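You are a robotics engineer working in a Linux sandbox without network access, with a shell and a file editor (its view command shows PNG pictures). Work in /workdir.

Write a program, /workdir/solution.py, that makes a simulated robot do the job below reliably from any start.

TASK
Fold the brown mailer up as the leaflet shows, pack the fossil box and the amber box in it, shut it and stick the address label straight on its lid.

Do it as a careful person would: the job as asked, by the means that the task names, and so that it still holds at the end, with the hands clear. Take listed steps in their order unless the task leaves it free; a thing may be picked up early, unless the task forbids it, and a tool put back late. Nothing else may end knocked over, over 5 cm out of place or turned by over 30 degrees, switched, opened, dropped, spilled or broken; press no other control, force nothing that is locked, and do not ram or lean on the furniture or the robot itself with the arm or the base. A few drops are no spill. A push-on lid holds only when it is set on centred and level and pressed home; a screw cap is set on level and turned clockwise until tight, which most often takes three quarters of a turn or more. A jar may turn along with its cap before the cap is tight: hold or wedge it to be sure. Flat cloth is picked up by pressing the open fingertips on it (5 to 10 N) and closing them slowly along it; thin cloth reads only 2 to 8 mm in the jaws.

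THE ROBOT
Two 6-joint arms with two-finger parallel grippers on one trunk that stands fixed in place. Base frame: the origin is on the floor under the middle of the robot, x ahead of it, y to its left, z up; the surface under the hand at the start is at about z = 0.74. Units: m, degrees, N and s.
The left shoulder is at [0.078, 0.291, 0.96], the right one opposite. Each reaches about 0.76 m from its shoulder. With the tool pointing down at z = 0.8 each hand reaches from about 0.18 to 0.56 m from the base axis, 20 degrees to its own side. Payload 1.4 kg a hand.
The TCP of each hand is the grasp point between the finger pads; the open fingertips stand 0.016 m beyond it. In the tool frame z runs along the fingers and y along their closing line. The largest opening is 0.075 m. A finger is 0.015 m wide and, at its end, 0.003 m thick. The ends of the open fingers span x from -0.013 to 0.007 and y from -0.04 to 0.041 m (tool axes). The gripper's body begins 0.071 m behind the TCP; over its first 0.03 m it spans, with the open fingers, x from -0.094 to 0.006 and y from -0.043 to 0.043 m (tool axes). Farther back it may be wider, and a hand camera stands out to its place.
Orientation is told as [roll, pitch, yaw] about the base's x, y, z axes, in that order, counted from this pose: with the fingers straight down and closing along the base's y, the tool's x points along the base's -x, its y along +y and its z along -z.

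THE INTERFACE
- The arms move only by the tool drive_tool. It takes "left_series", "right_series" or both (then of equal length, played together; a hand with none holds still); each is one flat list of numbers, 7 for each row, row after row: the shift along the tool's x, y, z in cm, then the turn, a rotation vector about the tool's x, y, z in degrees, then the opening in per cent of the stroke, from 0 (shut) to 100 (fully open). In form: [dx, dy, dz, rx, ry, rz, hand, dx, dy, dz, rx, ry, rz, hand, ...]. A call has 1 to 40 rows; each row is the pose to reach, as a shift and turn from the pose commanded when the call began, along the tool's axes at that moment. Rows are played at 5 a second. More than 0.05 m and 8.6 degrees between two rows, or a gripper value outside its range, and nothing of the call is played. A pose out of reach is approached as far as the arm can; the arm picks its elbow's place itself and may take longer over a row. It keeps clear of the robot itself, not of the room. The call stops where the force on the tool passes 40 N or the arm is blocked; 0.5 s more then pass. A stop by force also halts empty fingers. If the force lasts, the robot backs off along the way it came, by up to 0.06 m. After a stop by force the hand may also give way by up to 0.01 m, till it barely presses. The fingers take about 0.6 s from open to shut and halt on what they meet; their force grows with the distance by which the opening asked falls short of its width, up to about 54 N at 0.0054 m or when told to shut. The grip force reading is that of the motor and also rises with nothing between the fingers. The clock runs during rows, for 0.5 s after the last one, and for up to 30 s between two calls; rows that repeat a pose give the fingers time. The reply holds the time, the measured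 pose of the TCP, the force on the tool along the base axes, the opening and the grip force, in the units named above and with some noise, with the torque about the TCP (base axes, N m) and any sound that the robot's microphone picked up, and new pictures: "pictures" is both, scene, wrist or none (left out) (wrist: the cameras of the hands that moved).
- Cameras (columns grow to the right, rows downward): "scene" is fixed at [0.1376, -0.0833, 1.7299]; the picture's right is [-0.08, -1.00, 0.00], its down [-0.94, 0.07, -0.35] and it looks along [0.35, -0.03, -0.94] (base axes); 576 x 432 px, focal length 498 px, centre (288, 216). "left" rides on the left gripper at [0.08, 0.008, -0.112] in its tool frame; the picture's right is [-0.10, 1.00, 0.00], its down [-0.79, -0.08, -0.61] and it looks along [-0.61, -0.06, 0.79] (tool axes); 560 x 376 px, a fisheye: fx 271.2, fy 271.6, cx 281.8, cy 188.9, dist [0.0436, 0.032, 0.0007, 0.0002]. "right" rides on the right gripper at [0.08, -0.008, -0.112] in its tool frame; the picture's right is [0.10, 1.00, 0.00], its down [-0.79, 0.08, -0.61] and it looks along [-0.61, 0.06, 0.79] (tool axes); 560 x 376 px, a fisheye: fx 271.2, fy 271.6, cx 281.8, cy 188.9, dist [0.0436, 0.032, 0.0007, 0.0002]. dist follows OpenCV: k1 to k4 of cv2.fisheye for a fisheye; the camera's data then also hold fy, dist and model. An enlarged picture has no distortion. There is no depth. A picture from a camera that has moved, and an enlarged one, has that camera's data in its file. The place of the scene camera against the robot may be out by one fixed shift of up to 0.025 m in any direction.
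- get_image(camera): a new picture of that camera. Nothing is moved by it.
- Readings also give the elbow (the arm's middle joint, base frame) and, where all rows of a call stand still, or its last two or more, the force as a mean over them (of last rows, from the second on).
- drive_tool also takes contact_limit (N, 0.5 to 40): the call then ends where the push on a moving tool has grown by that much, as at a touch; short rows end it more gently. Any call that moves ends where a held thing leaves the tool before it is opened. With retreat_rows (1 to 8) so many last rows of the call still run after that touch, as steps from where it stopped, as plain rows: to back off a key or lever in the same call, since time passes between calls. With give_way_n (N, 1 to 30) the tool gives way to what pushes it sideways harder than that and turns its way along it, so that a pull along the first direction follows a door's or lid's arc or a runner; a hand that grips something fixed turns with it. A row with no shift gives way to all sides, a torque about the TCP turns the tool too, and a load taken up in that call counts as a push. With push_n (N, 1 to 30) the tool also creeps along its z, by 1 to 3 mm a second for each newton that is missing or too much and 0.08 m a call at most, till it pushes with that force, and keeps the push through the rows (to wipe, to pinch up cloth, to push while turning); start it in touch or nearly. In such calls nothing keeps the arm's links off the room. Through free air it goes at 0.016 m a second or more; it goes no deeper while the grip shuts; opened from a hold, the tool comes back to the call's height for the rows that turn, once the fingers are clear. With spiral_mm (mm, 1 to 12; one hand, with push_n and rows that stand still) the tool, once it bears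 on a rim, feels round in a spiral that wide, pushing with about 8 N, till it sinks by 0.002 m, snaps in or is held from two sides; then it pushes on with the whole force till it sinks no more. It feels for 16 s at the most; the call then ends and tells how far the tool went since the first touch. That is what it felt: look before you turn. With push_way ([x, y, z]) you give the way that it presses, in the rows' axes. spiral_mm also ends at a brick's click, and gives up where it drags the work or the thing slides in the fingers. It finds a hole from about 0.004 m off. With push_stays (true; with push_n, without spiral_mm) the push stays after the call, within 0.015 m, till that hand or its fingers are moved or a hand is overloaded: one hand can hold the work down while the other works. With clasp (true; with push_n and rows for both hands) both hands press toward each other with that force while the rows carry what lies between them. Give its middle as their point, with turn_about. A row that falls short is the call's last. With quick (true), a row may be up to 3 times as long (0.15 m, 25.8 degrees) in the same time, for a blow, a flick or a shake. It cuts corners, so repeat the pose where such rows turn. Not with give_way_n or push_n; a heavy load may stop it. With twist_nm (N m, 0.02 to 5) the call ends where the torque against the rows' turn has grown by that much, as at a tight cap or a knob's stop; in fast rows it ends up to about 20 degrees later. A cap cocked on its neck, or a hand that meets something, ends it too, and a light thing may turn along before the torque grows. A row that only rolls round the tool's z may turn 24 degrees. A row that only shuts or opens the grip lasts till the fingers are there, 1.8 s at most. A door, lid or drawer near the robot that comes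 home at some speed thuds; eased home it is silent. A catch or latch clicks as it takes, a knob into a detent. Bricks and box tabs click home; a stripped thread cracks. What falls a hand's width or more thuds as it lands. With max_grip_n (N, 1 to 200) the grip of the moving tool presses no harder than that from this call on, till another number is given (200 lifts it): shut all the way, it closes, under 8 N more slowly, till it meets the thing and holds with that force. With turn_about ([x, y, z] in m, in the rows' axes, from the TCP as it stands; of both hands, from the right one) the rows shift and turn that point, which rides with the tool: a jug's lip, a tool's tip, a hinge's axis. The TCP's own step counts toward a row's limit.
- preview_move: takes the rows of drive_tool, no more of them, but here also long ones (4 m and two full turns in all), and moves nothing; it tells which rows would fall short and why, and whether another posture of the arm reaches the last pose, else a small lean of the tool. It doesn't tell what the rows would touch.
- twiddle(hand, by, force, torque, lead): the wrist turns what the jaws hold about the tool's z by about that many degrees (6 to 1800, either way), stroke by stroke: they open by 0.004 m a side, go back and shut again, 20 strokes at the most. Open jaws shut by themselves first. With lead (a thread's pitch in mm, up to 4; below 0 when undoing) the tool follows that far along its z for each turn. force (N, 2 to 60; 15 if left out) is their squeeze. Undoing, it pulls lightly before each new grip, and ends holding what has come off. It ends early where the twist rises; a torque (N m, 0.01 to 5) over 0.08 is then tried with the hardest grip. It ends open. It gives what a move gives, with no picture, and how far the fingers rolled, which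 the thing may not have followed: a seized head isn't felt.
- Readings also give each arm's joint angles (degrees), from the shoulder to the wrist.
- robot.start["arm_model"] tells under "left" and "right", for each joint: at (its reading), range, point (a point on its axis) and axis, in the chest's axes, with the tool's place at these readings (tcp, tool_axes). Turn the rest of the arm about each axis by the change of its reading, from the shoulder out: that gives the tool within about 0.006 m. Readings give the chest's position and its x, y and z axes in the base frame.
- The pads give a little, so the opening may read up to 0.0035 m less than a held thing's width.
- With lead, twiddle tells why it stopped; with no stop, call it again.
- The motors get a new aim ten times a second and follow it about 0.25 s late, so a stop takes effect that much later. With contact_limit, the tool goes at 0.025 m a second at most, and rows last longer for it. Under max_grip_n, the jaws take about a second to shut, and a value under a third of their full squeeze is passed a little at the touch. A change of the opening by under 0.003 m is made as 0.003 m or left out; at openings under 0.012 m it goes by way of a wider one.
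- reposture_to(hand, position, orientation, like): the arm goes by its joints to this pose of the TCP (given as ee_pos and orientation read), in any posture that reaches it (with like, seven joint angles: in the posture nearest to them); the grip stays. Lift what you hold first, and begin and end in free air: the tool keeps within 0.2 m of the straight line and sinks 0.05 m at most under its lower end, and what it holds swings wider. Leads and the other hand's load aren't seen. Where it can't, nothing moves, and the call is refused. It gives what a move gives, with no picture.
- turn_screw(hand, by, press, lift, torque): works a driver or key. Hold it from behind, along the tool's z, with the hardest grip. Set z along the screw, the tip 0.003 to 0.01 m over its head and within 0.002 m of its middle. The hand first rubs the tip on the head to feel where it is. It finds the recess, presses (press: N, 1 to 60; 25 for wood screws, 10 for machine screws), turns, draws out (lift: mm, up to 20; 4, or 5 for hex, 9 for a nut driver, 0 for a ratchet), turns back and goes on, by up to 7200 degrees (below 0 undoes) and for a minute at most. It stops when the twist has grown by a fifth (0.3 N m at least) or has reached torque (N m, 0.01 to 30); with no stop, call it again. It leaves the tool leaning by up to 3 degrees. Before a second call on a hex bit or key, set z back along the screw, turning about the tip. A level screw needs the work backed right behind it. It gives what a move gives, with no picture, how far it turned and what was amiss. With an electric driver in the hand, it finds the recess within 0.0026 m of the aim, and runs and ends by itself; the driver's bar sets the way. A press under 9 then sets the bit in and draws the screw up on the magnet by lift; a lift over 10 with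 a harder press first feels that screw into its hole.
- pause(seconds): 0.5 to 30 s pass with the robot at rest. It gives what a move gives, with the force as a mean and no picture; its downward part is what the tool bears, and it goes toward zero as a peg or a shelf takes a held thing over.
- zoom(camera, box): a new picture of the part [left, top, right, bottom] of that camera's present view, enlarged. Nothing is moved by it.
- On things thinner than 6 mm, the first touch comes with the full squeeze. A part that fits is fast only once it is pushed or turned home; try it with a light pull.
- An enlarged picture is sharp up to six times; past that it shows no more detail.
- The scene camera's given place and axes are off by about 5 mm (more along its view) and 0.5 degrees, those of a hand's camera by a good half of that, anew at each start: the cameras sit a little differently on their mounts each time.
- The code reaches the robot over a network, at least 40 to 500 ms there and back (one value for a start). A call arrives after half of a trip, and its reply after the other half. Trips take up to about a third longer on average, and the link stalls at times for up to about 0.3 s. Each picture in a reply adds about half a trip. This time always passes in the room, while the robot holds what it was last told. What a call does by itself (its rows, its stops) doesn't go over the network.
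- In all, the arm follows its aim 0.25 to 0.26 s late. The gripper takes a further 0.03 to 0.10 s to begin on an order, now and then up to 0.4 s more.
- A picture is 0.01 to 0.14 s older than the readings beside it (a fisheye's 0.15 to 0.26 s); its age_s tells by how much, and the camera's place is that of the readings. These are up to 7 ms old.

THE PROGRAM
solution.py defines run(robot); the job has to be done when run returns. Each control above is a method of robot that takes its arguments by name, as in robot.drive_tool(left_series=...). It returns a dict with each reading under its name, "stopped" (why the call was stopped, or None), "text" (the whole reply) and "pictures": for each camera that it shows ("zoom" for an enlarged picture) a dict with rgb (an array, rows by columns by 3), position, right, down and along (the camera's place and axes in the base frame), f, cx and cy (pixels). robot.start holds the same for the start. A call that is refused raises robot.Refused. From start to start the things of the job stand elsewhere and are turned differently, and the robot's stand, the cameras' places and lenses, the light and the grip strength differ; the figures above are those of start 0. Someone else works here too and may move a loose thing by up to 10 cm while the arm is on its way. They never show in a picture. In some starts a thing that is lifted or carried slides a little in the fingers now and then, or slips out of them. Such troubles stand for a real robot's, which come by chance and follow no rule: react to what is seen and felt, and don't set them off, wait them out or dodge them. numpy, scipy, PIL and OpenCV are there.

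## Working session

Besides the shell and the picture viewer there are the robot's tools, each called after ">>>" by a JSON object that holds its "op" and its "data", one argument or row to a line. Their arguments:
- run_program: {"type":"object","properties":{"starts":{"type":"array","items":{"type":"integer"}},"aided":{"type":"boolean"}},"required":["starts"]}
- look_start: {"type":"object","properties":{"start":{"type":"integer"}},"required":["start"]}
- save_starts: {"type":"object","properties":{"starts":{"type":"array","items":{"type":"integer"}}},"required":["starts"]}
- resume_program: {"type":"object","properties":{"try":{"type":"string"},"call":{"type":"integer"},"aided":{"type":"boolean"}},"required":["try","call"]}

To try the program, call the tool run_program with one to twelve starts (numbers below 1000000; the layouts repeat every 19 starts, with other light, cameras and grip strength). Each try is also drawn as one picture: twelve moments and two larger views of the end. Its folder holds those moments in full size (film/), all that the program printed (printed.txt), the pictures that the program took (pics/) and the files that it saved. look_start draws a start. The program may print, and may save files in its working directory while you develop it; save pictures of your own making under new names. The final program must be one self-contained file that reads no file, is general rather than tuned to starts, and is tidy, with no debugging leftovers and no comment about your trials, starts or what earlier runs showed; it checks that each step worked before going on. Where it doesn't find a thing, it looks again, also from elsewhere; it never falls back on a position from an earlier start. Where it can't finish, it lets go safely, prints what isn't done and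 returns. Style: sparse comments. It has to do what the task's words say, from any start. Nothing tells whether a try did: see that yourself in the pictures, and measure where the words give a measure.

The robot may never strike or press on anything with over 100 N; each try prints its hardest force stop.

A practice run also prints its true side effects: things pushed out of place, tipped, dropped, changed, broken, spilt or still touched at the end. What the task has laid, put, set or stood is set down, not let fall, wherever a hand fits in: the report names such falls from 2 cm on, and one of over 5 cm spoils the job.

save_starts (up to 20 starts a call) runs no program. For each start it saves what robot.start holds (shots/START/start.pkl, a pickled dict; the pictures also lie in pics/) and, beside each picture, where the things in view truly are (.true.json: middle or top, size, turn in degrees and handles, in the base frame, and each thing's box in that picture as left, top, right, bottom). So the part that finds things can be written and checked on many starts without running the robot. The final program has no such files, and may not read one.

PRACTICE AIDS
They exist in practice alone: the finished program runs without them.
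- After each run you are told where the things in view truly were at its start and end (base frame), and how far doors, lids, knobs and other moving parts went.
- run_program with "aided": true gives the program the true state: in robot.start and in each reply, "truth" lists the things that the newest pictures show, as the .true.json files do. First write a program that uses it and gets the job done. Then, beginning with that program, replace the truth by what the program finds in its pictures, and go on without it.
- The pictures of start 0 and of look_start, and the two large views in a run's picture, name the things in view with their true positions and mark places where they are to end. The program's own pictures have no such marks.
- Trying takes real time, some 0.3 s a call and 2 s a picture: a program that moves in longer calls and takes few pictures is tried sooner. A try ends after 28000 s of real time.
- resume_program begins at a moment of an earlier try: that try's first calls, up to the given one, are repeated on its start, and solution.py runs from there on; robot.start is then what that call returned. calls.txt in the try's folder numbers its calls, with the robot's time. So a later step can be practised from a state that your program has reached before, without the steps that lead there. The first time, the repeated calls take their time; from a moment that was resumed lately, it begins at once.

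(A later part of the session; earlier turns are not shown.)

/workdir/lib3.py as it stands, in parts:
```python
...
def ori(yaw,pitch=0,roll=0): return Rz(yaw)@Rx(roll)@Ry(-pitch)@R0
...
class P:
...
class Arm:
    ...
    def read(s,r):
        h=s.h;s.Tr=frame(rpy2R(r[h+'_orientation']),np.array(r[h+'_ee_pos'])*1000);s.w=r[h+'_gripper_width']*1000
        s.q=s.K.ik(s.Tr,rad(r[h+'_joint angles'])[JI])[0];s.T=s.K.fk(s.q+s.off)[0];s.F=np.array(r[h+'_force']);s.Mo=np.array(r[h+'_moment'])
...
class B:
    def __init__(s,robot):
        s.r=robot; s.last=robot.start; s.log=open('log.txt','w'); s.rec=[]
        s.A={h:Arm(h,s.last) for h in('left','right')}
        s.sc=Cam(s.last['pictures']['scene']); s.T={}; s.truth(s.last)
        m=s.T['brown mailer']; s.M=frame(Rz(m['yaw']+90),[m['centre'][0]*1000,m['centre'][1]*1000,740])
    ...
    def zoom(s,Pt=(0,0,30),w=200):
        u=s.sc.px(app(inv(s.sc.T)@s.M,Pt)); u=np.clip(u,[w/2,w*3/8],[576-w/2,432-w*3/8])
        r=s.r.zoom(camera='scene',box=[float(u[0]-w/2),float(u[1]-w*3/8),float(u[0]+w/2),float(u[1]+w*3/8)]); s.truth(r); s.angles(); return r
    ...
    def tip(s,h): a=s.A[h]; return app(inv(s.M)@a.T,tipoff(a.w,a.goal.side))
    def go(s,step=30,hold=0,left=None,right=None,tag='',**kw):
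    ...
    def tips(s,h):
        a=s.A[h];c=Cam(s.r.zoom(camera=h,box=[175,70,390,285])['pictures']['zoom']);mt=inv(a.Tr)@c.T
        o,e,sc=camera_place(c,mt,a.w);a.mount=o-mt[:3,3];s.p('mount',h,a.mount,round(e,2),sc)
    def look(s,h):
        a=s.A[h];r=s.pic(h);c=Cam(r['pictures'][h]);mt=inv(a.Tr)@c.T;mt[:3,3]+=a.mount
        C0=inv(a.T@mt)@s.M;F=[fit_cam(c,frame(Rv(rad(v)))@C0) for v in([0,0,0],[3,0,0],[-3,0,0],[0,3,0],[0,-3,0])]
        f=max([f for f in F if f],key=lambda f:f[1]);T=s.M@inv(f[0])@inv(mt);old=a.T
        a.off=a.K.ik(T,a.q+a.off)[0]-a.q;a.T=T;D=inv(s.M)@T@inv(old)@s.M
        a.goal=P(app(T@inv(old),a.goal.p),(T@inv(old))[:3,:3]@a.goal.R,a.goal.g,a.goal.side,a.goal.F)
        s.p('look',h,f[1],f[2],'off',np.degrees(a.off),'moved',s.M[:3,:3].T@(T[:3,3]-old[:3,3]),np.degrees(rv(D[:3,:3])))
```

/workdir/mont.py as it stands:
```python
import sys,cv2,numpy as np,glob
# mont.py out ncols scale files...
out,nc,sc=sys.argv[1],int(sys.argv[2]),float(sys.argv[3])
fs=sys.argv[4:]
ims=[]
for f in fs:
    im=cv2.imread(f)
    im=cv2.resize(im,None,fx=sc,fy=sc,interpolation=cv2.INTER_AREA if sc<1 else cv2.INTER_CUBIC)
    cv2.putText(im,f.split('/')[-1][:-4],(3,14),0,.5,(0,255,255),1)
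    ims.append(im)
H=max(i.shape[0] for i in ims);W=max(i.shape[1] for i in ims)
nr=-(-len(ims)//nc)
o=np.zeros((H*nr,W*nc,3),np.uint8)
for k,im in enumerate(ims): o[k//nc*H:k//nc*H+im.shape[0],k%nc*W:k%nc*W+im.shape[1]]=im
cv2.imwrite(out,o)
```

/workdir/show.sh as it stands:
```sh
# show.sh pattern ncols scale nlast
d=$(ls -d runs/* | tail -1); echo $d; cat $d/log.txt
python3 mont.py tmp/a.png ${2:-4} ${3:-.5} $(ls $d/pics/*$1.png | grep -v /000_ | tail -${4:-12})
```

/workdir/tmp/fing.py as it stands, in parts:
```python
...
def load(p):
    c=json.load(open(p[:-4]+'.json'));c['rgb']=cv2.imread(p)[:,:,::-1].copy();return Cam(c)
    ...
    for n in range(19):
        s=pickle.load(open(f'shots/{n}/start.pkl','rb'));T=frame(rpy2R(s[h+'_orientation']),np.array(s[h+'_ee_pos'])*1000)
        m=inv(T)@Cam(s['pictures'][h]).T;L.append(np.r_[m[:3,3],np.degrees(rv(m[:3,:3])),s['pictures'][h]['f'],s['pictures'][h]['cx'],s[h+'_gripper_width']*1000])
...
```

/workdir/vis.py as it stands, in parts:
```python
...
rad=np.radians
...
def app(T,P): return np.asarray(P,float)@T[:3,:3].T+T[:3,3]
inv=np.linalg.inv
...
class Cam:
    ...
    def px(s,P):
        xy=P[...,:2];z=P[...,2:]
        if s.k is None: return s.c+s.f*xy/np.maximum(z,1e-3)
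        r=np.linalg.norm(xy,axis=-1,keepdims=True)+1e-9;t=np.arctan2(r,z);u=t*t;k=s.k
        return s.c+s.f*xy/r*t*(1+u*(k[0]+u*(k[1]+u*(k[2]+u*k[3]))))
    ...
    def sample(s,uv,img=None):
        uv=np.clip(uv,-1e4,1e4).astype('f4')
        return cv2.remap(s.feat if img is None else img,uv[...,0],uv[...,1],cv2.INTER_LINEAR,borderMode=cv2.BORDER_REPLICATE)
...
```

>>> {"op": "run_program", "data": {
  "starts": [18],
  "aided": true
}}

```text
start 18: the program ran to its end; ended at 48 s after 60 calls; force stops 0; side effects: swap box is still touched; picture: runs/014_start18/film.png
truly, at the start (base frame, m): brown mailer middle [0.463, -0.018, 0.741], turned -79.0 degrees; fossil box middle [0.625, 0.304, 0.753], turned -72.0 degrees; brown mailer inside top [0.467, -0.017, 0.743], turned -79.0 degrees; amber box middle [0.534, 0.275, 0.753], turned -72.0 degrees; address label middle [0.51, -0.305, 0.815], turned -104.0 degrees; brown mailer front wall middle [0.381, -0.034, 0.741], turned to 0.0 degrees (shut 90.0, open 0.0); brown mailer right front ear middle [0.402, -0.138, 0.741], turned to -0.0 degrees (shut 90.0, open 0.0); brown mailer left front ear middle [0.362, 0.071, 0.741], turned to -0.0 degrees (shut 90.0, open 0.0); brown mailer right outer wall middle [0.484, -0.132, 0.741], turned to -0.0 degrees (shut 90.0, open 0.0); brown mailer right wall top middle [0.49, -0.164, 0.741], turned to 0.0 degrees (shut 90.0, open 0.0); brown mailer right inner wall middle [0.497, -0.196, 0.741], turned to 0.0 degrees (shut 90.0, open 0.0); brown mailer left outer wall middle [0.441, 0.095, 0.741], turned to -0.0 degrees (shut 90.0, open 0.0); brown mailer left wall top middle [0.435, 0.128, 0.741], turned to 0.0 degrees (shut 90.0,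 open 0.0); brown mailer back wall middle [0.545, -0.002, 0.741], turned to -0.0 degrees (shut 90.0, open 0.0); brown mailer right back ear middle [0.563, -0.107, 0.741], turned to 0.0 degrees (shut 90.0, open 0.0); brown mailer left inner wall middle [0.429, 0.159, 0.741], turned to 0.0 degrees (shut 90.0, open 0.0)
truly, at the end (base frame, m): brown mailer middle [0.463, -0.018, 0.741], turned -79.0 degrees; fossil box middle [0.625, 0.304, 0.753], turned -72.0 degrees; brown mailer inside top [0.467, -0.017, 0.743], turned -79.0 degrees; amber box middle [0.534, 0.275, 0.753], turned -72.0 degrees; address label middle [0.51, -0.305, 0.815], turned -104.0 degrees; brown mailer left inner wall middle [0.429, 0.159, 0.743], turned to 1.1 degrees (shut 90.0, open 0.0); brown mailer left wall top middle [0.435, 0.128, 0.742], turned to 1.0 degrees (shut 90.0, open 0.0); brown mailer front wall middle [0.381, -0.034, 0.742], turned to 0.0 degrees (shut 90.0, open 0.0); brown mailer left outer wall middle [0.441, 0.095, 0.741], turned to -0.0 degrees (shut 90.0, open 0.0); brown mailer right outer wall middle [0.484, -0.132, 0.742], turned to 0.0 degrees (shut 90.0, open 0.0); brown mailer back wall middle [0.545, -0.003, 0.741], turned to 0.0 degrees (shut 90.0, open 0.0); brown mailer right front ear middle [0.402, -0.138, 0.742], turned to 0.0 degrees (shut 90.0, open 0.0); brown mailer right back ear middle [0.563, -0.107, 0.742], turned to 0.0 degrees (shut 90.0, open 0.0); brown mailer left front ear middle [0.362, 0.071, 0.742], turned to 0.0 degrees (shut 90.0, open 0.0); brown mailer right wall top middle [0.491, -0.164, 0.742], turned to -0.0 degrees (shut 90.0, open 0.0); brown mailer left back ear middle [0.524, 0.101, 0.742], turned to 0.0 degrees (shut 90.0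, open 0.0)
truly, parts that move: brown mailer front wall turns from 90 (shut) to 0 (open) degrees: 0 at the start, 0 to 0 on the way, 0 at the end; brown mailer right front ear turns from 90 (shut) to 0 (open) degrees: -0 at the start, -0 to -0 on the way, 0 at the end; brown mailer left front ear turns from 90 (shut) to 0 (open) degrees: -0 at the start, -0 to -0 on the way, 0 at the end; brown mailer right outer wall turns from 90 (shut) to 0 (open) degrees: -0 at the start, -0 to -0 on the way, 0 at the end; brown mailer right wall top turns from 90 (shut) to 0 (open) degrees: 0 at the start, 0 to 0 on the way, -0 at the end; brown mailer right inner wall turns from 90 (shut) to 0 (open) degrees: 0 at the start, 0 to 0 on the way, 0 at the end; brown mailer left outer wall turns from 90 (shut) to 0 (open) degrees: -0 at the start, -0 to 4.2 on the way, -0 at the end; brown mailer left wall top turns from 90 (shut) to 0 (open) degrees: 0 at the start, 0 to 2.5 on the way, 1 at the end
```

```bash
cd /workdir && bash show.sh zoom 5 .4 15
```

```text
runs/014_start18
 l t 3.2 want [  0. 170. 100.] err [ 0.6 -2.7  2.7] rot [-0.6  0.5 -0.1] F [-2.1  1.5 -0.9] w 75.1 
 r t 3.2 want [   0. -100.  100.] err [-0.9  2.9 -2.6] rot [-0.  -0.4  0. ] F [-2.3 -0.5  0.2] w 75.1 
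mount left [-6.1  0.1  3.7] 0.06 0.5486052
   t 3.2 [0.463, -0.018, 0.741] -79.0 0 {}
look left 140 372 off [-0.6  1.7 -2.5  2.5  0.4  0.7] moved [ 1.7  4.4 -0.7] [1.3 1.3 1.2]
mount right [-2.   2.4  1.9] 0.25 0.55525315
   t 3.2 [0.463, -0.018, 0.741] -79.0 0 {}
look right 197 342 off [ 0.6  4.1 -6.6  6.3  3.  -2.1] moved [ 1.  -5.4 -1.7] [-4.   2.7  2.4]
 r t 6.0 want [  0. -20.  60.] err [-0.7 -1.2 -5.2] rot [-0.3  0.3 -0.1] F [ 2.1  1.2 -0.5] w 0.0 
   t 6.0 [0.463, -0.018, 0.741] -79.0 0 {}
look right 145 288 off [ 0.   3.7 -5.9  7.   3.2 -2.6] moved [-4.1 -6.4 -1.3] [-0.5  0.8 -0.1]
 l t 8.8 want [  0. 210.  60.] err [-2.6  0.4 -0.8] rot [ 0.3  0.5 -0.1] F [ 1.3 -1.3  0.3] w 75.1 
 r t 8.8 want [  0. -20.   3.] err [-1.2 -0.6  0.3] rot [ 0.   0.2 -0.2] F [-0.1 -1.2  2.9] w 0.0 
 r t 11.0 want [  0. -20.   3.] err [-4.3 -2.3 -5.6] rot [-0.6  0.8 -0.3] F [-0.2  0.  20.4] w 0.0 
 l t 12.2 want [  0. 212.  20.] err [-1.2  0.9 -0.9] rot [0.1 0.3 0.2] F [ 0.1 -0.1  0. ] w 75.1 
   t 12.2 [0.463, -0.018, 0.741] -79.0 0 {}
look left 85 283 off [ 0.2  1.1 -1.6  2.2  1.1  1.4] moved [-4.4 -2.3  0.2] [ 0.6 -0.3 -0. ]
 l t 14.3 want [  0. 210.   0.] err [ 1.1 -0.3  0.9] rot [ 0.  -0.2 -0.2] F [-0.8 -0.   0.6] w 75.1 
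 l t 15.3 want [  0. 210.   0.] err [ 3.2 -1.  -1.4] rot [-0.2 -0.6 -0.2] F [ 0.7 -0.1  4. ] w 74.7 
   t 15.3 [0.463, -0.018, 0.741] -79.0 0 {}
look left 64 217 off [ 0.5  0.9 -1.9  3.   1.9  2.2] moved [-0.3 -0.1  2.6] [ 0.8 -0.   0.5]
 l t 16.8 want [  2.6 207.5   1.6] err [-0.3  0.   0.2] rot [ 0.3 -0.3  0.1] F [-2.1  2.   3. ] w 75.1 
 l t 17.6 want [  2.6 207.5   1.6] err [-0.8 -2.1  0.2] rot [-0.1  0.  -0.2] F [-2.7  3.3  3.4] w 75.1 
 l t 18.6 want [  1.8 205.4   1.9] err [ 0.1 -0.8  0.6] rot [-0.1  0.  -0.1] F [-0.2  3.2 -0.6] w 75.1 
   t 18.6 [0.463, -0.018, 0.741] -79.0 0 {}
 l t 19.6 want [  1.8 205.4   3.9] err [ 0.5 -0.7  1. ] rot [-0.   0.1  0. ] F [ 1.4  2.5 -1.4] w 75.1 
   t 19.6 [0.463, -0.018, 0.741] -79.0 0 {'left outer wall': 0.8}
 l t 20.7 want [  1.8 205.4   6.9] err [ 0.3 -0.7  0. ] rot [0.1 0.2 0. ] F [ 0.5  3.7 -0.1] w 75.1 
   t 20.7 [0.463, -0.018, 0.741] -79.0 0 {'left outer wall': 1.7}
 l t 22.2 want [  1.8 205.4  11.9] err [ 0.4 -0.9  0.5] rot [-0.   0.1  0. ] F [ 1.   1.9 -1.1] w 75.1 
   t 22.2 [0.463, -0.018, 0.741] -79.0 0 {'left inner wall': 1.2, 'left wall top': 1.5, 'left outer wall': 3.0}
 l t 23.4 want [  0. 220.  20.] err [-3.1  1.  -2.1] rot [0.4 0.6 0. ] F [ 2.3 -0.9 -1. ] w 75.1 
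   t 23.4 [0.463, -0.018, 0.741] -79.0 0 {'left inner wall': 1.3, 'left wall top': 1.2}
 l t 24.6 want [  0. 212.  20.] err [-0.8  0.  -1.1] rot [ 0.1 -0.2 -0.1] F [ 2.9 -1.3 -0.3] w 75.1 
   t 24.6 [0.463, -0.018, 0.741] -79.0 0 {'left inner wall': 1.3, 'left wall top': 1.2}
look left 94 309 off [ 0.3  1.1 -0.9  1.5  1.3  1.5] moved [-0.6  0.8 -4. ] [-0.7 -0.3 -0.4]
 l t 26.5 want [  0. 210.   0.] err [ 1.7 -0.6  0.3] rot [ 0.  -0.3  0.2] F [-0.4  0.2  0.1] w 75.1 
 l t 27.4 want [  0. 210.   0.] err [ 2.6 -1.  -2.7] rot [ 0.3 -0.6  0.1] F [ 1.7 -0.1  4.2] w 74.7 
   t 27.4 [0.463, -0.018, 0.741] -79.0 0 {'left inner wall': 1.3, 'left wall top': 1.2}
look left 90 246 off [-0.2  0.7 -1.   1.9  1.   1.2] moved [1.4 2.  2.7] [-0.2 -0.   0.1]
 l t 28.9 want [  3.9 207.5  -0.1] err [-0.3  2.5  0. ] rot [0.4 0.3 0.1] F [-1.6  3.4  3.2] w 75.1 
 l t 29.7 want [  3.9 207.5  -0.1] err [-0.  -0.4  0.2] rot [0.  0.3 0.1] F [-1.1  3.5  3.8] w 75.1 
 l t 30.8 want [  3.8 207.1   0.1] err [ 0.  -0.4  0.9] rot [0.1 0.3 0.1] F [ 0.6  2.6 -0.7] w 75.1 
   t 30.8 [0.463, -0.018, 0.741] -79.0 0 {'left inner wall': 1.3, 'left wall top': 1.2}
 l t 31.8 want [  3.8 207.1   2.1] err [ 0.8 -0.3  1.5] rot [0.  0.2 0.1] F [ 1.6  2.1 -0.5] w 75.1 
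   t 31.8 [0.463, -0.018, 0.741] -79.0 0 {'left inner wall': 1.3, 'left wall top': 1.2, 'left outer wall': 1.2}
 l t 32.9 want [  3.8 207.1   5.1] err [ 0.5 -0.6  1. ] rot [0.  0.1 0.1] F [ 1.2  2.8 -1.7] w 75.1 
   t 32.9 [0.463, -0.018, 0.741] -79.0 0 {'left inner wall': 1.3, 'left wall top': 1.2, 'left outer wall': 2.4}
 l t 34.4 want [  3.8 207.1  10.1] err [ 0.3 -0.9  2. ] rot [-0.1 -0.1  0. ] F [-0.2  3.4 -1.2] w 75.1 
   t 34.4 [0.463, -0.018, 0.741] -79.0 0 {'left inner wall': 2.1, 'left wall top': 2.5, 'left outer wall': 4.2}
 l t 35.4 want [  0. 220.  20.] err [-2.1  2.4 -1.7] rot [0.4 0.3 0.1] F [ 1.6 -0.4 -0.6] w 75.1 
   t 35.4 [0.463, -0.018, 0.741] -79.0 0 {'left inner wall': 1.1, 'left wall top': 1.0}
 l t 36.3 want [  0. 212.  20.] err [-0.9  3.1 -0.6] rot [0.3 0.1 0.2] F [-2.4  0.3  0.6] w 75.1 
   t 36.3 [0.463, -0.018, 0.741] -79.0 0 {'left inner wall': 1.1, 'left wall top': 1.0}
look left 98 334 off [-0.5  0.7  0.1  0.4  0.2  1.4] moved [-0.5  0.6 -3. ] [-0.9 -0.1  0.4]
 l t 38.3 want [  0. 210.   0.] err [ 1.2 -1.3  1.6] rot [-0.3 -0.4  0. ] F [-1.8  0.5  1.1] w 75.1 
 l t 39.2 want [  0. 210.   0.] err [-0.4  0.6 -3.5] rot [ 0.3 -0.   0.1] F [-0.6  0.5  5.4] w 74.7 
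   t 39.2 [0.463, -0.018, 0.741] -79.0 0 {'left inner wall': 0.6}
look left 80 249 off [ 0.   0.7 -1.3  2.2  1.3  1.6] moved [ 0.9 -1.4  3.7] [ 1.2  0.1 -0.2]
 l t 40.6 want [  0.6 207.5   0.8] err [-0.   0.2 -0.1] rot [ 0.  -0.1  0.3] F [0.8 2.2 3.2] w 75.1 
 l t 41.5 want [  0.6 207.5   0.8] err [ 0.2 -1.1 -0.1] rot [-0.3 -0.1  0.3] F [1.  5.2 6.4] w 75.1 
 l t 42.6 want [  0.7 206.4   0.8] err [ 0.2 -0.9  1.7] rot [-0.3  0.   0.3] F [ 0.3  5.3 -0.6] w 75.1 
   t 42.6 [0.463, -0.018, 0.741] -79.0 0 {'left inner wall': 0.6}
 l t 43.7 want [  0.7 206.4   2.8] err [ 0.5 -0.9  2.9] rot [-0.2  0.2  0.3] F [ 0.2  7.  -1.4] w 75.1 
   t 43.7 [0.463, -0.018, 0.741] -79.0 0 {'left inner wall': 0.6, 'left outer wall': 1.5}
 l t 44.7 want [  0.7 206.4   5.8] err [ 0.5 -1.1  1.5] rot [-0.2  0.2  0.3] F [ 0.5  6.8 -1.4] w 75.1 
   t 44.7 [0.463, -0.018, 0.741] -79.0 0 {'left inner wall': 0.6, 'left outer wall': 2.2}
 l t 46.2 want [  0.7 206.4  10.8] err [ 0.5 -1.2  1.5] rot [-0.3  0.   0.2] F [0.5 5.4 0.1] w 75.1 
   t 46.2 [0.463, -0.018, 0.741] -79.0 0 {'left inner wall': 2.1, 'left wall top': 2.5, 'left outer wall': 2.8}
 l t 47.6 want [  0. 220.  20.] err [-3.8  0.7 -1.3] rot [ 0.2  0.7 -0.1] F [ 2.9 -1.2 -1.4] w 75.1 
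   t 47.6 [0.463, -0.018, 0.741] -79.0 0 {'left inner wall': 1.1, 'left wall top': 1.0}
```

View /workdir/tmp/a.png

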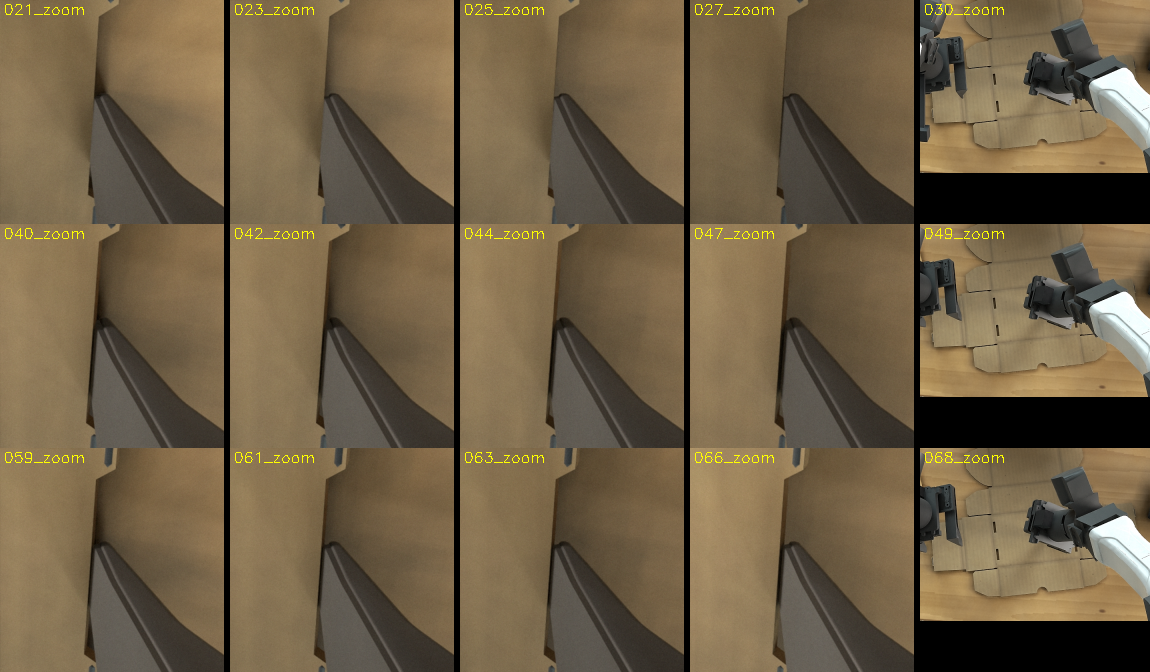

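```bash
cd /workdir
cat > tmp/run.py <<'E'
def run(robot):
    b=B(robot)
    b.go(right=P([0,-100,100],ori(60,10),75),left=P([0,170,100],ori(-30,0),75))
    b.tips('left');b.look('left');b.tips('right');b.look('right')
    RL=ori(80,35)
    b.go(right=P([20,-60,60],RL,0));b.look('right')
    R=ori(0,0,-15);X=77
    b.go(right=P([30,-60,3],RL,0),left=P([X,137,60],R,75,1),step=8)
    b.go(right=P([30,-60,3],RL,0,F=[0,0,-15]))
    b.go(left=P([X,137,20],R,75,1),step=15);b.look('left')
    b.go(left=P([X,136,0],R,75,1),step=4)
    b.go(left=P([X,136,0],R,75,1,F=[0,0,-3]));b.look('left')
    x,y,z=b.tip('left')
    b.go(left=P([x,132,z],R,75,1,F=[0,-3,-2]),step=2)
    x,y,z=b.tip('left')
    def arc(r,a,N=0,T=0):
        c,s=np.cos(rad(a)),np.sin(rad(a));return P([x,y-49.8+r*c,z+r*s],R,75,1,F=[0,-N*c-T*s,-N*s+T*c])
    for a in(5,15,30,45):
        b.go(left=arc(49.8,a,3,1),step=2);b.zoom((X,90,20),100)
    for a in(60,90,110,130,150):
        b.go(left=arc(30,a),step=3);b.zoom((X,90,20),100)
        b.go(left=[arc(30,a-20),P([x,110,14],R,75,1),P([x,135,10],R,75,1)],step=6);b.zoom((X,90,20),100)
        robot.pause(seconds=15);b.zoom((X,90,20),100)
        b.go(left=[P([x,110,10],R,75,1),arc(30,a)],step=6)
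E
cat vis.py lib3.py tmp/run.py > solution.py
```

```text
(no output)
```

>>> {"op": "run_program", "data": {
  "starts": [18],
  "aided": true
}}

```text
start 18: the program ran to its end; ended at 145 s after 58 calls; force stops 0; side effects: swap box is still touched; picture: runs/015_start18/film.png
truly, at the start (base frame, m): brown mailer middle [0.463, -0.018, 0.741], turned -79.0 degrees; fossil box middle [0.625, 0.304, 0.753], turned -72.0 degrees; brown mailer inside top [0.467, -0.017, 0.743], turned -79.0 degrees; amber box middle [0.534, 0.275, 0.753], turned -72.0 degrees; address label middle [0.51, -0.305, 0.815], turned -104.0 degrees; brown mailer front wall middle [0.381, -0.034, 0.741], turned to 0.0 degrees (shut 90.0, open 0.0); brown mailer right front ear middle [0.402, -0.138, 0.741], turned to -0.0 degrees (shut 90.0, open 0.0); brown mailer left front ear middle [0.362, 0.071, 0.741], turned to -0.0 degrees (shut 90.0, open 0.0); brown mailer right outer wall middle [0.484, -0.132, 0.741], turned to -0.0 degrees (shut 90.0, open 0.0); brown mailer right wall top middle [0.49, -0.164, 0.741], turned to 0.0 degrees (shut 90.0, open 0.0); brown mailer right inner wall middle [0.497, -0.196, 0.741], turned to 0.0 degrees (shut 90.0, open 0.0); brown mailer left outer wall middle [0.441, 0.095, 0.741], turned to -0.0 degrees (shut 90.0, open 0.0); brown mailer left wall top middle [0.435, 0.128, 0.741], turned to 0.0 degrees (shut 90.0, open 0.0); brown mailer back wall middle [0.545, -0.002, 0.741], turned to -0.0 degrees (shut 90.0, open 0.0); brown mailer right back ear middle [0.563, -0.107, 0.741], turned to 0.0 degrees (shut 90.0, open 0.0); brown mailer left inner wall middle [0.429, 0.159, 0.741], turned to 0.0 degrees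 (shut 90.0, open 0.0)
truly, at the end (base frame, m): brown mailer middle [0.463, -0.018, 0.741], turned -79.0 degrees; fossil box middle [0.625, 0.304, 0.753], turned -72.0 degrees; brown mailer inside top [0.467, -0.017, 0.743], turned -79.0 degrees; amber box middle [0.534, 0.275, 0.753], turned -72.0 degrees; address label middle [0.51, -0.305, 0.815], turned -104.0 degrees; brown mailer back wall middle [0.545, -0.002, 0.741], turned to -0.0 degrees (shut 90.0, open 0.0); brown mailer right outer wall middle [0.485, -0.132, 0.741], turned to 0.0 degrees (shut 90.0, open 0.0); brown mailer right back ear middle [0.564, -0.107, 0.742], turned to 0.0 degrees (shut 90.0, open 0.0); brown mailer left back ear middle [0.524, 0.102, 0.742], turned to 0.0 degrees (shut 90.0, open 0.0); brown mailer right wall top middle [0.491, -0.164, 0.742], turned to -0.0 degrees (shut 90.0, open 0.0); brown mailer left outer wall middle [0.441, 0.095, 0.742], turned to 0.0 degrees (shut 90.0, open 0.0); brown mailer lid middle [0.626, 0.013, 0.742], turned to 0.0 degrees (shut 90.0, open 0.0); brown mailer right inner wall middle [0.497, -0.195, 0.742], turned to -0.0 degrees (shut 90.0, open 0.0); brown mailer right front ear middle [0.402, -0.138, 0.741], turned to 0.0 degrees (shut 90.0, open 0.0); brown mailer left lid wing middle [0.608, 0.107, 0.742], turned to 0.0 degrees (shut 90.0, open 0.0); brown mailer front wall middle [0.381, -0.034, 0.742], turned to -0.0 degrees (shut 90.0, open 0.0)
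truly, parts that move: brown mailer front wall turns from 90 (shut) to 0 (open) degrees: 0 at the start, 0 to 0 on the way, -0 at the end; brown mailer right front ear turns from 90 (shut) to 0 (open) degrees: -0 at the start, -0 to -0 on the way, 0 at the end; brown mailer left front ear turns from 90 (shut) to 0 (open) degrees: -0 at the start, -0 to -0 on the way, -0 at the end; brown mailer right outer wall turns from 90 (shut) to 0 (open) degrees: -0 at the start, -0 to -0 on the way, 0 at the end; brown mailer right wall top turns from 90 (shut) to 0 (open) degrees: 0 at the start, 0 to 0 on the way, -0 at the end; brown mailer right inner wall turns from 90 (shut) to 0 (open) degrees: 0 at the start, 0 to 0 on the way, -0 at the end; brown mailer left outer wall turns from 90 (shut) to 0 (open) degrees: -0 at the start, -0 to -0 on the way, 0 at the end; brown mailer left wall top turns from 90 (shut) to 0 (open) degrees: 0 at the start, 0 to 0 on the way, -0 at the end
```

```bash
cd /workdir && bash show.sh zoom 5 .4 15
```

```text
runs/015_start18
 l t 3.2 want [  0. 170. 100.] err [ 0.1 -2.5  2.3] rot [-0.6  0.4 -0.1] F [-2.3  1.7 -0.9] w 75.1 
 r t 3.2 want [   0. -100.  100.] err [ 1.2  3.3 -2.4] rot [ 0.1 -0.5  0. ] F [-2.4 -0.5  0.1] w 75.1 
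mount left [-5.8  0.2  3.8] 0.1 0.5567493
   t 3.2 [0.463, -0.018, 0.741] -79.0 0 {}
look left 131 372 off [-0.5  1.5 -2.   2.   0.4  0.7] moved [ 1.5  4.  -1.2] [1.2 1.1 1.2]
mount right [-2.8  2.5  2.2] 0.21 0.55628175
   t 3.2 [0.463, -0.018, 0.741] -79.0 0 {}
look right 191 342 off [ 0.5  4.4 -7.3  6.9  3.  -2.2] moved [ 1.2 -6.1 -1.3] [-4.   2.9  2.4]
 r t 6.6 want [ 20. -60.  60.] err [-0.   0.2 -2.6] rot [ 0.1 -0.1 -0.2] F [-1.6  0.8 -0.1] w 0.0 
   t 6.6 [0.463, -0.018, 0.741] -79.0 0 {}
look right 152 245 off [ 0.6  3.5 -5.9  6.6  3.6 -2.1] moved [-4.5 -1.3  0. ] [-0.6  0.2 -0.1]
 l t 10.3 want [ 77. 137.  60.] err [ 0.9 -1.7  0.4] rot [-0.4 -0.7  0.1] F [-4.2  1.  -0.1] w 75.1 
 r t 10.3 want [ 30. -60.   3.] err [ 1.7 -0.3  2.3] rot [ 0.2 -0.4 -0.1] F [-1.6 -0.3  0.7] w 0.0 
 r t 12.3 want [ 30. -60.   3.] err [ 0.5 -1.6 -3. ] rot [-0.4  0.3 -0.2] F [-1.4 -0.3 16.4] w 0.0 
 l t 13.5 want [ 77. 137.  20.] err [-1.2  0.7  1. ] rot [-0.1 -0.1  0.2] F [ 1.  -1.3  1.8] w 75.1 
   t 13.5 [0.463, -0.018, 0.741] -79.0 0 {}
look left 90 250 off [-0.2  1.2 -1.9  2.4  0.5  0.8] moved [-2.6 -1.6  2.1] [ 0.2  0.2 -0.2]
 l t 15.7 want [ 77. 136.   0.] err [-4.3  0.9 -0.1] rot [0.3 0.7 0.1] F [-2.7  0.8  2.3] w 75.1 
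 l t 16.7 want [ 77. 136.   0.] err [-3.9  1.1 -0.3] rot [0.3 0.7 0.1] F [ 2.2 -0.7  6.4] w 74.7 
   t 16.7 [0.463, -0.018, 0.741] -79.0 0 {}
look left 79 231 off [-0.2  1.5 -2.5  2.9  0.4  0.8] moved [ 0.3 -0.5  0.3] [ 0.   0.1 -0. ]
 l t 18.3 want [ 73.4 132.   -0. ] err [-1.  -1.   1.6] rot [-0.4  0.2  0.1] F [3.1 1.8 2.1] w 75.1 
 l t 19.6 want [ 72.3 130.8   5.9] err [-0.4 -2.1 -0.7] rot [-0.4  0.   0. ] F [ 1.2  2.3 -0.5] w 75.1 
   t 19.6 [0.463, -0.018, 0.741] -79.0 0 {'left back ear': 3.1}
 l t 21.3 want [ 72.3 129.3  14.4] err [-0.4 -5.8 -0.3] rot [-0.7  0.   0. ] F [ 1.7 -0.1 -0.8] w 75.1 
   t 21.3 [0.463, -0.018, 0.741] -79.0 0 {}
 l t 23.4 want [ 72.3 124.3  26.4] err [  0.4 -16.8  -1.6] rot [-2.5 -1.  -0.6] F [ 0.4  0.6 -1.2] w 75.1 
   t 23.4 [0.463, -0.018, 0.741] -79.0 0 {}
 l t 25.5 want [ 72.3 116.4  36.8] err [ -0.3 -16.4  -2.3] rot [-2.5 -0.7 -0.4] F [-2.9  3.2 -0.7] w 75.1 
   t 25.5 [0.463, -0.018, 0.741] -79.0 0 {}
 l t 27.8 want [72.3 96.2 27.5] err [-0.5 -0.7 -0.8] rot [-0.1  0.3  0.1] F [-2.9  1.4  0.3] w 75.1 
   t 27.8 [0.463, -0.018, 0.741] -79.0 0 {}
 l t 30.2 want [ 72.3 135.   10. ] err [-2.2  1.3 -3.9] rot [0.1 0.3 0. ] F [ 2.2 -1.9 -0.6] w 75.1 
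   t 30.2 [0.463, -0.018, 0.741] -79.0 0 {}
   t 30.2 [0.463, -0.018, 0.741] -79.0 0 {}
 l t 48.4 want [72.3 96.2 27.5] err [-0.4 -0.2  0.2] rot [ 0.   0.  -0.1] F [-3.2  1.8 -0.2] w 75.1 
 l t 50.1 want [72.3 81.2 31.5] err [-0.1  0.5  0.5] rot [ 0.1  0.1 -0. ] F [-3.9  2.3 -0.5] w 75.1 
   t 50.1 [0.463, -0.018, 0.741] -79.0 0 {}
 l t 53.2 want [ 72.3 135.   10. ] err [-2.2  0.4 -3.4] rot [0.1 0.2 0.1] F [ 3.7 -2.   0.2] w 75.1 
   t 53.2 [0.463, -0.018, 0.741] -79.0 0 {}
   t 53.2 [0.463, -0.018, 0.741] -79.0 0 {}
 l t 71.9 want [72.3 81.2 31.5] err [-1.2 -0.3  0.4] rot [-0.   0.2 -0. ] F [-2.6  1.1  0.1] w 75.1 
!!IK left  [23.5 78.8 20.7 70.  77.2 34.6]
 l t 73.3 want [72.3 70.9 29.7] err [-4.4  4.  -3.3] rot [ 0.6  0.8 -0. ] F [-0.2  0.4  0. ] w 75.1 
   t 73.3 [0.463, -0.018, 0.741] -79.0 0 {}
 l t 76.6 want [ 72.3 135.   10. ] err [-1.1  0.8 -5.1] rot [ 0.3  0.5 -0.2] F [ 2.5 -1.4 -0.1] w 75.1 
   t 76.6 [0.463, -0.018, 0.741] -79.0 0 {}
   t 76.6 [0.463, -0.018, 0.741] -79.0 0 {}
!!IK left  [23.5 82.5 13.1 73.9 77.2 34.5]
 l t 95.7 want [72.3 70.9 29.7] err [-2.8  0.5 -3.9] rot [ 0.4  0.1 -0.1] F [-1.5  1.5  0.5] w 75.1 
!!IK left  [23.7 81.7 15.1 72.7 77.3 34.7]
!!IK left  [23.9 88.2  2.1 79.  77.3 35. ]
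!!IK left  [24.1 90.9 -3.2 81.3 77.3 35.2]
!!IK left  [24.3 91.2 -3.6 81.4 77.4 35.4]
 l t 97.1 want [72.3 61.9 24.5] err [-7.1  5.  -6.7] rot [ 0.1 -0.3  0.1] F [ 2.4 -0.9 -0.2] w 75.1 
   t 97.1 [0.463, -0.018, 0.741] -79.0 0 {}
!!IK left  [23.9 74.4 30.3 64.5 77.3 35. ]
!!IK left  [23.5 82.5 13.1 73.9 77.2 34.5]
!!IK left  [22.7 88.5  1.6 79.7 77.1 33.7]
!!IK left  [22.2 90.7 -2.7 81.8 77.  33.2]
!!IK left  [21.8 92.6 -6.  83.4 77.  32.8]
!!IK left  [21.3 94.2 -9.  84.8 76.9 32.3]
!!IK left  [ 20.9  95.6 -11.5  86.1  76.8  31.9]
!!IK left  [ 20.4  96.9 -13.9  87.2  76.8  31.4]
!!IK left  [ 20.   98.2 -16.   88.2  76.7  30.9]
!!IK left  [ 19.5  99.2 -17.9  89.2  76.7  30.5]
!!IK left  [ 19.  100.1 -19.7  90.2  76.6  30. ]
!!IK left  [ 18.6 101.  -21.4  91.1  76.5  29.5]
!!IK left  [ 18.1 101.8 -23.   91.9  76.5  29. ]
!!IK left  [ 17.6 102.6 -24.5  92.8  76.4  28.5]
 l t 100.8 want [ 72.3 135.   10. ] err [  1.2 -10.4  -5.9] rot [-1.   1.  -0.3] F [-1.2 -0.7  0.9] w 74.7 
   t 100.8 [0.463, -0.018, 0.741] -79.0 0 {}
   t 100.8 [0.463, -0.018, 0.741] -79.0 0 {}
!!IK left  [ 18.1 101.9 -23.1  91.9  76.5  29. ]
!!IK left  [ 18.6 101.2 -21.5  91.   76.5  29.5]
!!IK left  [ 19.  100.5 -19.9  90.   76.6  30. ]
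!!IK left  [ 19.5  99.7 -18.2  89.   76.7  30.5]
!!IK left  [ 20.   98.8 -16.3  87.9  76.7  30.9]
!!IK left  [ 20.5  97.5 -14.1  86.8  76.8  31.4]
!!IK left  [ 21.   96.2 -11.6  85.5  76.9  32. ]
!!IK left  [21.5 94.7 -8.8 84.2 76.9 32.4]
!!IK left  [22.  93.  -5.7 82.6 77.  32.9]
!!IK left  [22.4 91.  -1.9 80.7 77.1 33.4]
!!IK left  [22.9 88.5  2.9 78.3 77.1 33.9]
!!IK left  [23.8 86.4  6.5 76.2 77.3 34.9]
!!IK left  [24.3 71.8 36.3 61.  77.4 35.4]
 l t 120.0 want [72.3 61.9 24.5] err [-14.1   9.1 -10. ] rot [0.7 1.1 0.1] F [ 3.2 -2.4 -0.2] w 75.1 
!!IK left  [24.4 71.8 36.8 60.4 77.4 35.6]
!!IK left  [24.6 71.8 37.2 59.8 77.4 35.8]
!!IK left  [24.7 71.8 37.7 59.2 77.4 35.9]
!!IK left  [24.9 71.7 38.2 58.4 77.5 36.2]
 l t 121.4 want [72.3 55.2 16.5] err [-13.4   8.1  -5.1] rot [-0.2 -0.3  0.3] F [ 3.2 -3.1  0.1] w 75.1 
   t 121.4 [0.463, -0.018, 0.741] -79.0 0 {}
!!IK left  [24.6 71.8 37.3 59.8 77.4 35.8]
!!IK left  [24.3 71.8 36.3 61.  77.4 35.4]
!!IK left  [23.8 85.8  7.7 75.7 77.3 34.9]
!!IK left  [22.9 88.2  3.1 78.3 77.1 33.9]
!!IK left  [22.4 90.7 -1.6 80.8 77.1 33.4]
!!IK left  [22.  92.6 -5.4 82.7 77.  32.9]
!!IK left  [21.5 94.2 -8.5 84.3 76.9 32.4]
!!IK left  [ 21.   95.7 -11.3  85.7  76.9  32. ]
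!!IK left  [ 20.5  97.  -13.8  87.   76.8  31.4]
!!IK left  [ 20.   98.2 -16.   88.2  76.7  30.9]
!!IK left  [ 19.5  99.2 -17.9  89.2  76.7  30.5]
!!IK left  [ 19.  100.1 -19.7  90.2  76.6  30. ]
!!IK left  [ 18.6 101.  -21.4  91.1  76.5  29.5]
!!IK left  [ 18.1 101.8 -23.   91.9  76.5  29. ]
!!IK left  [ 17.6 102.6 -24.5  92.8  76.4  28.5]
 l t 125.4 want [ 72.3 135.   10. ] err [ 0.9 -7.5 -5.6] rot [-0.8  1.5 -0.1] F [ 2.3 -1.6  0.6] w 75.1 
   t 125.4 [0.463, -0.018, 0.741] -79.0 0 {}
   t 125.4 [0.463, -0.018, 0.741] -79.0 0 {}
!!IK left  [ 18.1 101.9 -23.1  91.9  76.5  29. ]
!!IK left  [ 18.6 101.2 -21.5  91.   76.5  29.5]
!!IK left  [ 19.  100.5 -19.9  90.   76.6  30. ]
!!IK left  [ 19.5  99.7 -18.2  89.   76.7  30.5]
!!IK left  [ 20.   98.8 -16.3  87.9  76.7  30.9]
!!IK left  [ 20.5  97.7 -14.1  86.7  76.8  31.5]
!!IK left  [ 21.   96.4 -11.7  85.3  76.9  32. ]
!!IK left  [21.5 95.1 -8.9 83.9 76.9 32.5]
!!IK left  [22.  93.5 -5.8 82.2 77.  33. ]
!!IK left  [22.5 91.7 -2.2 80.3 77.1 33.5]
!!IK left  [23.  89.4  2.5 77.8 77.1 34. ]
!!IK left  [23.9 86.2  8.9 74.2 77.3 35. ]
!!IK left  [24.4 80.9 19.6 68.9 77.4 35.4]
!!IK left  [24.9 83.  15.3 71.  77.4 35.9]
 l t 145.0 want [72.3 55.2 16.5] err [-11.3   7.5  -9.1] rot [0.6 0.9 0.2] F [-2.3  1.1  0.3] w 75.1 
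```

View /workdir/tmp/a.png

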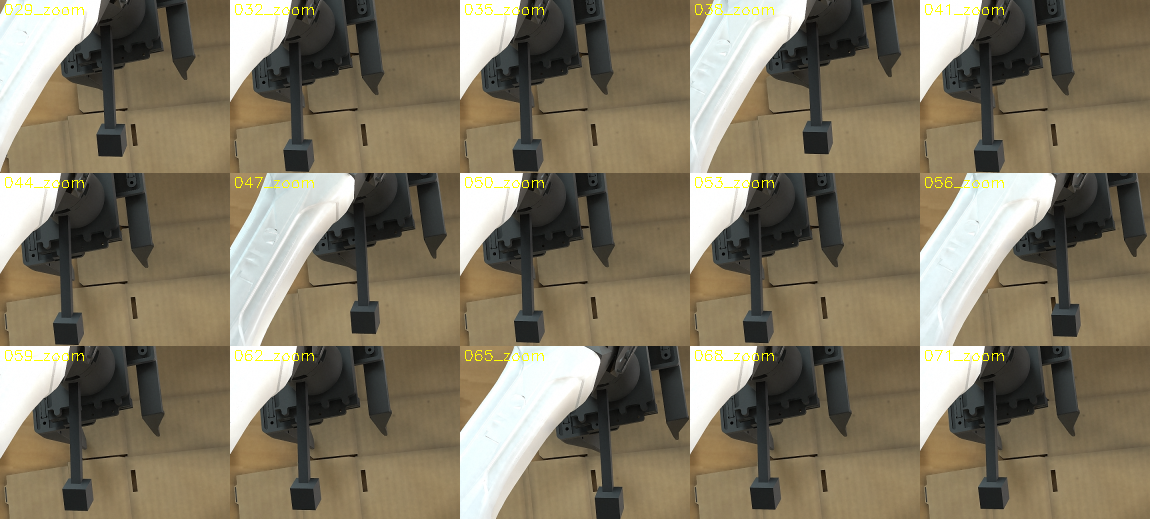

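```bash
cd /workdir && cat > tmp/lay.py <<'E'
import json,glob,pickle,numpy as np,cv2
exec(open('vis.py').read())
ims=[]
for n in range(19):
    T={}
    for f in glob.glob(f'shots/{n}/pics/*.true.json'):
        t=json.load(open(f));t=t['things'] if isinstance(t,dict) else t
        for x in t:T[x['name']]=x
    g=lambda k:(T[k].get('centre'),T[k].get('yaw')) if k in T else None
    m=T.get('brown mailer')
    print(n,m and (m['centre'][:2],m['yaw']+90),'lab',g('address label'),'fos',g('fossil box'),'amb',g('amber box'),[k for k in T if not k.startswith(('brown','address','fossil','amber','goal'))])
    s=pickle.load(open(f'shots/{n}/start.pkl','rb'));c=Cam(s['pictures']['scene'])
    yy,xx=np.meshgrid(np.arange(550,-550,-4.),np.arange(950,50,-4.));P=np.dstack([xx,yy,xx*0+740])
    im=c.sample(c.px(app(inv(c.T),P)),c.rgb)[:,:,::-1].copy()
    for x in(200,400,600):cv2.line(im,(0,(950-x)//4),(6,(950-x)//4),(0,255,255))
    cv2.drawMarker(im,(137,(950-360)//4),(0,0,255),0,8);cv2.putText(im,str(n),(3,14),0,.5,(0,255,255),1);ims.append(im)
ims.append(ims[0]*0)
cv2.imwrite('tmp/a.png',np.vstack([np.hstack(ims[i:i+5]) for i in range(0,20,5)]))
E
python3 tmp/lay.py; python3 -c "
import pickle
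print(pickle.load(open('shots/0/start.pkl','rb'))['arm_model']['left'])"
```

```text
0 ([0.432, -0.033], -20.0) lab ([0.471, -0.367, 0.815], -55.0) fos ([0.532, 0.252, 0.753], -103.0) amb ([0.438, 0.273, 0.753], -103.0) []
1 ([0.402, 0.004], -35.0) lab ([0.468, -0.306, 0.815], -56.0) fos ([0.434, 0.348, 0.753], 109.0) amb ([0.525, 0.379, 0.753], 109.0) ['label feeder', 'swap tray', 'yellow t-shirt', 'washing trug']
2 ([0.372, 0.057], -25.0) lab ([0.432, -0.24, 0.815], -81.0) fos ([0.441, 0.336, 0.753], -99.0) amb ([0.346, 0.351, 0.753], -99.0) ['swap tray']
3 ([0.395, -0.011], 28.0) lab ([0.524, -0.32, 0.815], -125.0) fos ([0.474, 0.287, 0.753], 103.0) amb ([0.568, 0.308, 0.753], 103.0) []
4 ([0.25, 0.08], -24.0) lab ([0.345, -0.302, 0.815], -98.0) fos ([0.328, 0.365, 0.753], 96.0) amb ([0.423, 0.376, 0.753], 96.0) ['swap tray']
5 ([0.4, -0.051], -31.0) lab ([0.451, -0.375, 0.815], -85.0) fos ([0.503, 0.306, 0.753], -79.0) amb ([0.409, 0.287, 0.753], -79.0) ['swap tray']
6 ([0.313, 0.094], 28.0) lab ([0.344, -0.268, 0.815], -69.0) fos ([0.307, 0.371, 0.753], 81.0) amb ([0.402, 0.355, 0.753], 81.0) ['swap tray']
7 ([0.242, -0.012], 14.0) lab ([0.383, -0.359, 0.815], -83.0) fos ([0.417, 0.287, 0.753], 159.0) amb ([0.451, 0.376, 0.753], 159.0) []
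8 ([0.336, -0.003], 7.0) lab ([0.447, -0.294, 0.815], -124.0) fos ([0.473, 0.338, 0.753], 25.0) amb ([0.513, 0.251, 0.753], 25.0) []
9 ([0.462, 0.128], 5.0) lab ([0.502, -0.253, 0.815], -50.0) fos ([0.604, 0.326, 0.753], -169.0) amb ([0.586, 0.42, 0.753], -169.0) ['label feeder']
10 ([0.338, 0.067], -20.0) lab ([0.397, -0.241, 0.815], -89.0) fos ([0.455, 0.383, 0.753], -79.0) amb ([0.361, 0.365, 0.753], -79.0) ['swap tray']
11 ([0.329, -0.05], 19.0) lab ([0.415, -0.375, 0.815], -83.0) fos ([0.481, 0.287, 0.753], 1.0) amb ([0.483, 0.191, 0.753], 1.0) ['label feeder']
12 ([0.475, -0.048], -5.0) lab ([0.549, -0.262, 0.815], -97.0) fos ([0.562, 0.297, 0.753], -102.0) amb ([0.468, 0.318, 0.753], -102.0) []
13 ([0.353, 0.064], -35.0) lab ([0.393, -0.28, 0.815], -77.0) fos ([0.448, 0.352, 0.753], -109.0) amb ([0.357, 0.382, 0.753], -109.0) ['swap tray']
14 ([0.35, -0.08], 9.0) lab ([0.481, -0.313, 0.815], -114.0) fos ([0.437, 0.269, 0.753], -97.0) amb ([0.341, 0.281, 0.753], -97.0) []
15 ([0.359, -0.015], 9.0) lab ([0.444, -0.408, 0.815], -64.0) fos ([0.484, 0.263, 0.753], -87.0) amb ([0.388, 0.258, 0.753], -87.0) ['swap tray']
16 ([0.285, -0.122], -10.0) lab ([0.399, -0.413, 0.815], -62.0) fos ([0.41, 0.236, 0.753], 73.0) amb ([0.502, 0.208, 0.753], 73.0) []
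17 ([0.281, 0.047], 30.0) lab ([0.411, -0.274, 0.815], -76.0) fos ([0.377, 0.338, 0.753], 96.0) amb ([0.473, 0.348, 0.753], 96.0) ['swap tray']
18 ([0.463, -0.018], 11.0) lab ([0.51, -0.305, 0.815], -104.0) fos ([0.625, 0.304, 0.753], -72.0) amb ([0.534, 0.275, 0.753], -72.0) []
{'at': [27.03, 9.54, 0.0, 85.88, 84.39, 89.6, 27.09], 'range': [[-148.0, 173.0], [-88.0, 118.0], [0.0, 0.0], [2.0, 175.0], [-88.0, 88.0], [2.0, 178.0], [-118.0, 118.0]], 'point': [[0.06, 0.3, -0.0409], [0.0778, 0.2909, 0.0], [0.0778, 0.2909, 0.0], [0.1168, 0.271, 0.2604], [0.3391, 0.1576, 0.2969], [0.3745, 0.1395, 0.2231], [0.3393, 0.1572, 0.1876]], 'axis': [[0.0, 0.0, -1.0], [0.4545, 0.8908, 0.0], [0.0, 0.0, 0.0], [0.4545, 0.8908, 0.0], [0.4545, 0.8908, 0.0], [0.8908, -0.4545, 0.0034], [0.0001, 0.0077, 1.0]], 'slides': [False, False, False, False, False, False, False], 'tcp': [0.2953, 0.1562, 0.0567], 'tool_axes': [[-1.0, -0.001, 0.0002], [-0.001, 1.0, -0.0077], [-0.0001, -0.0077, -1.0]]}
```

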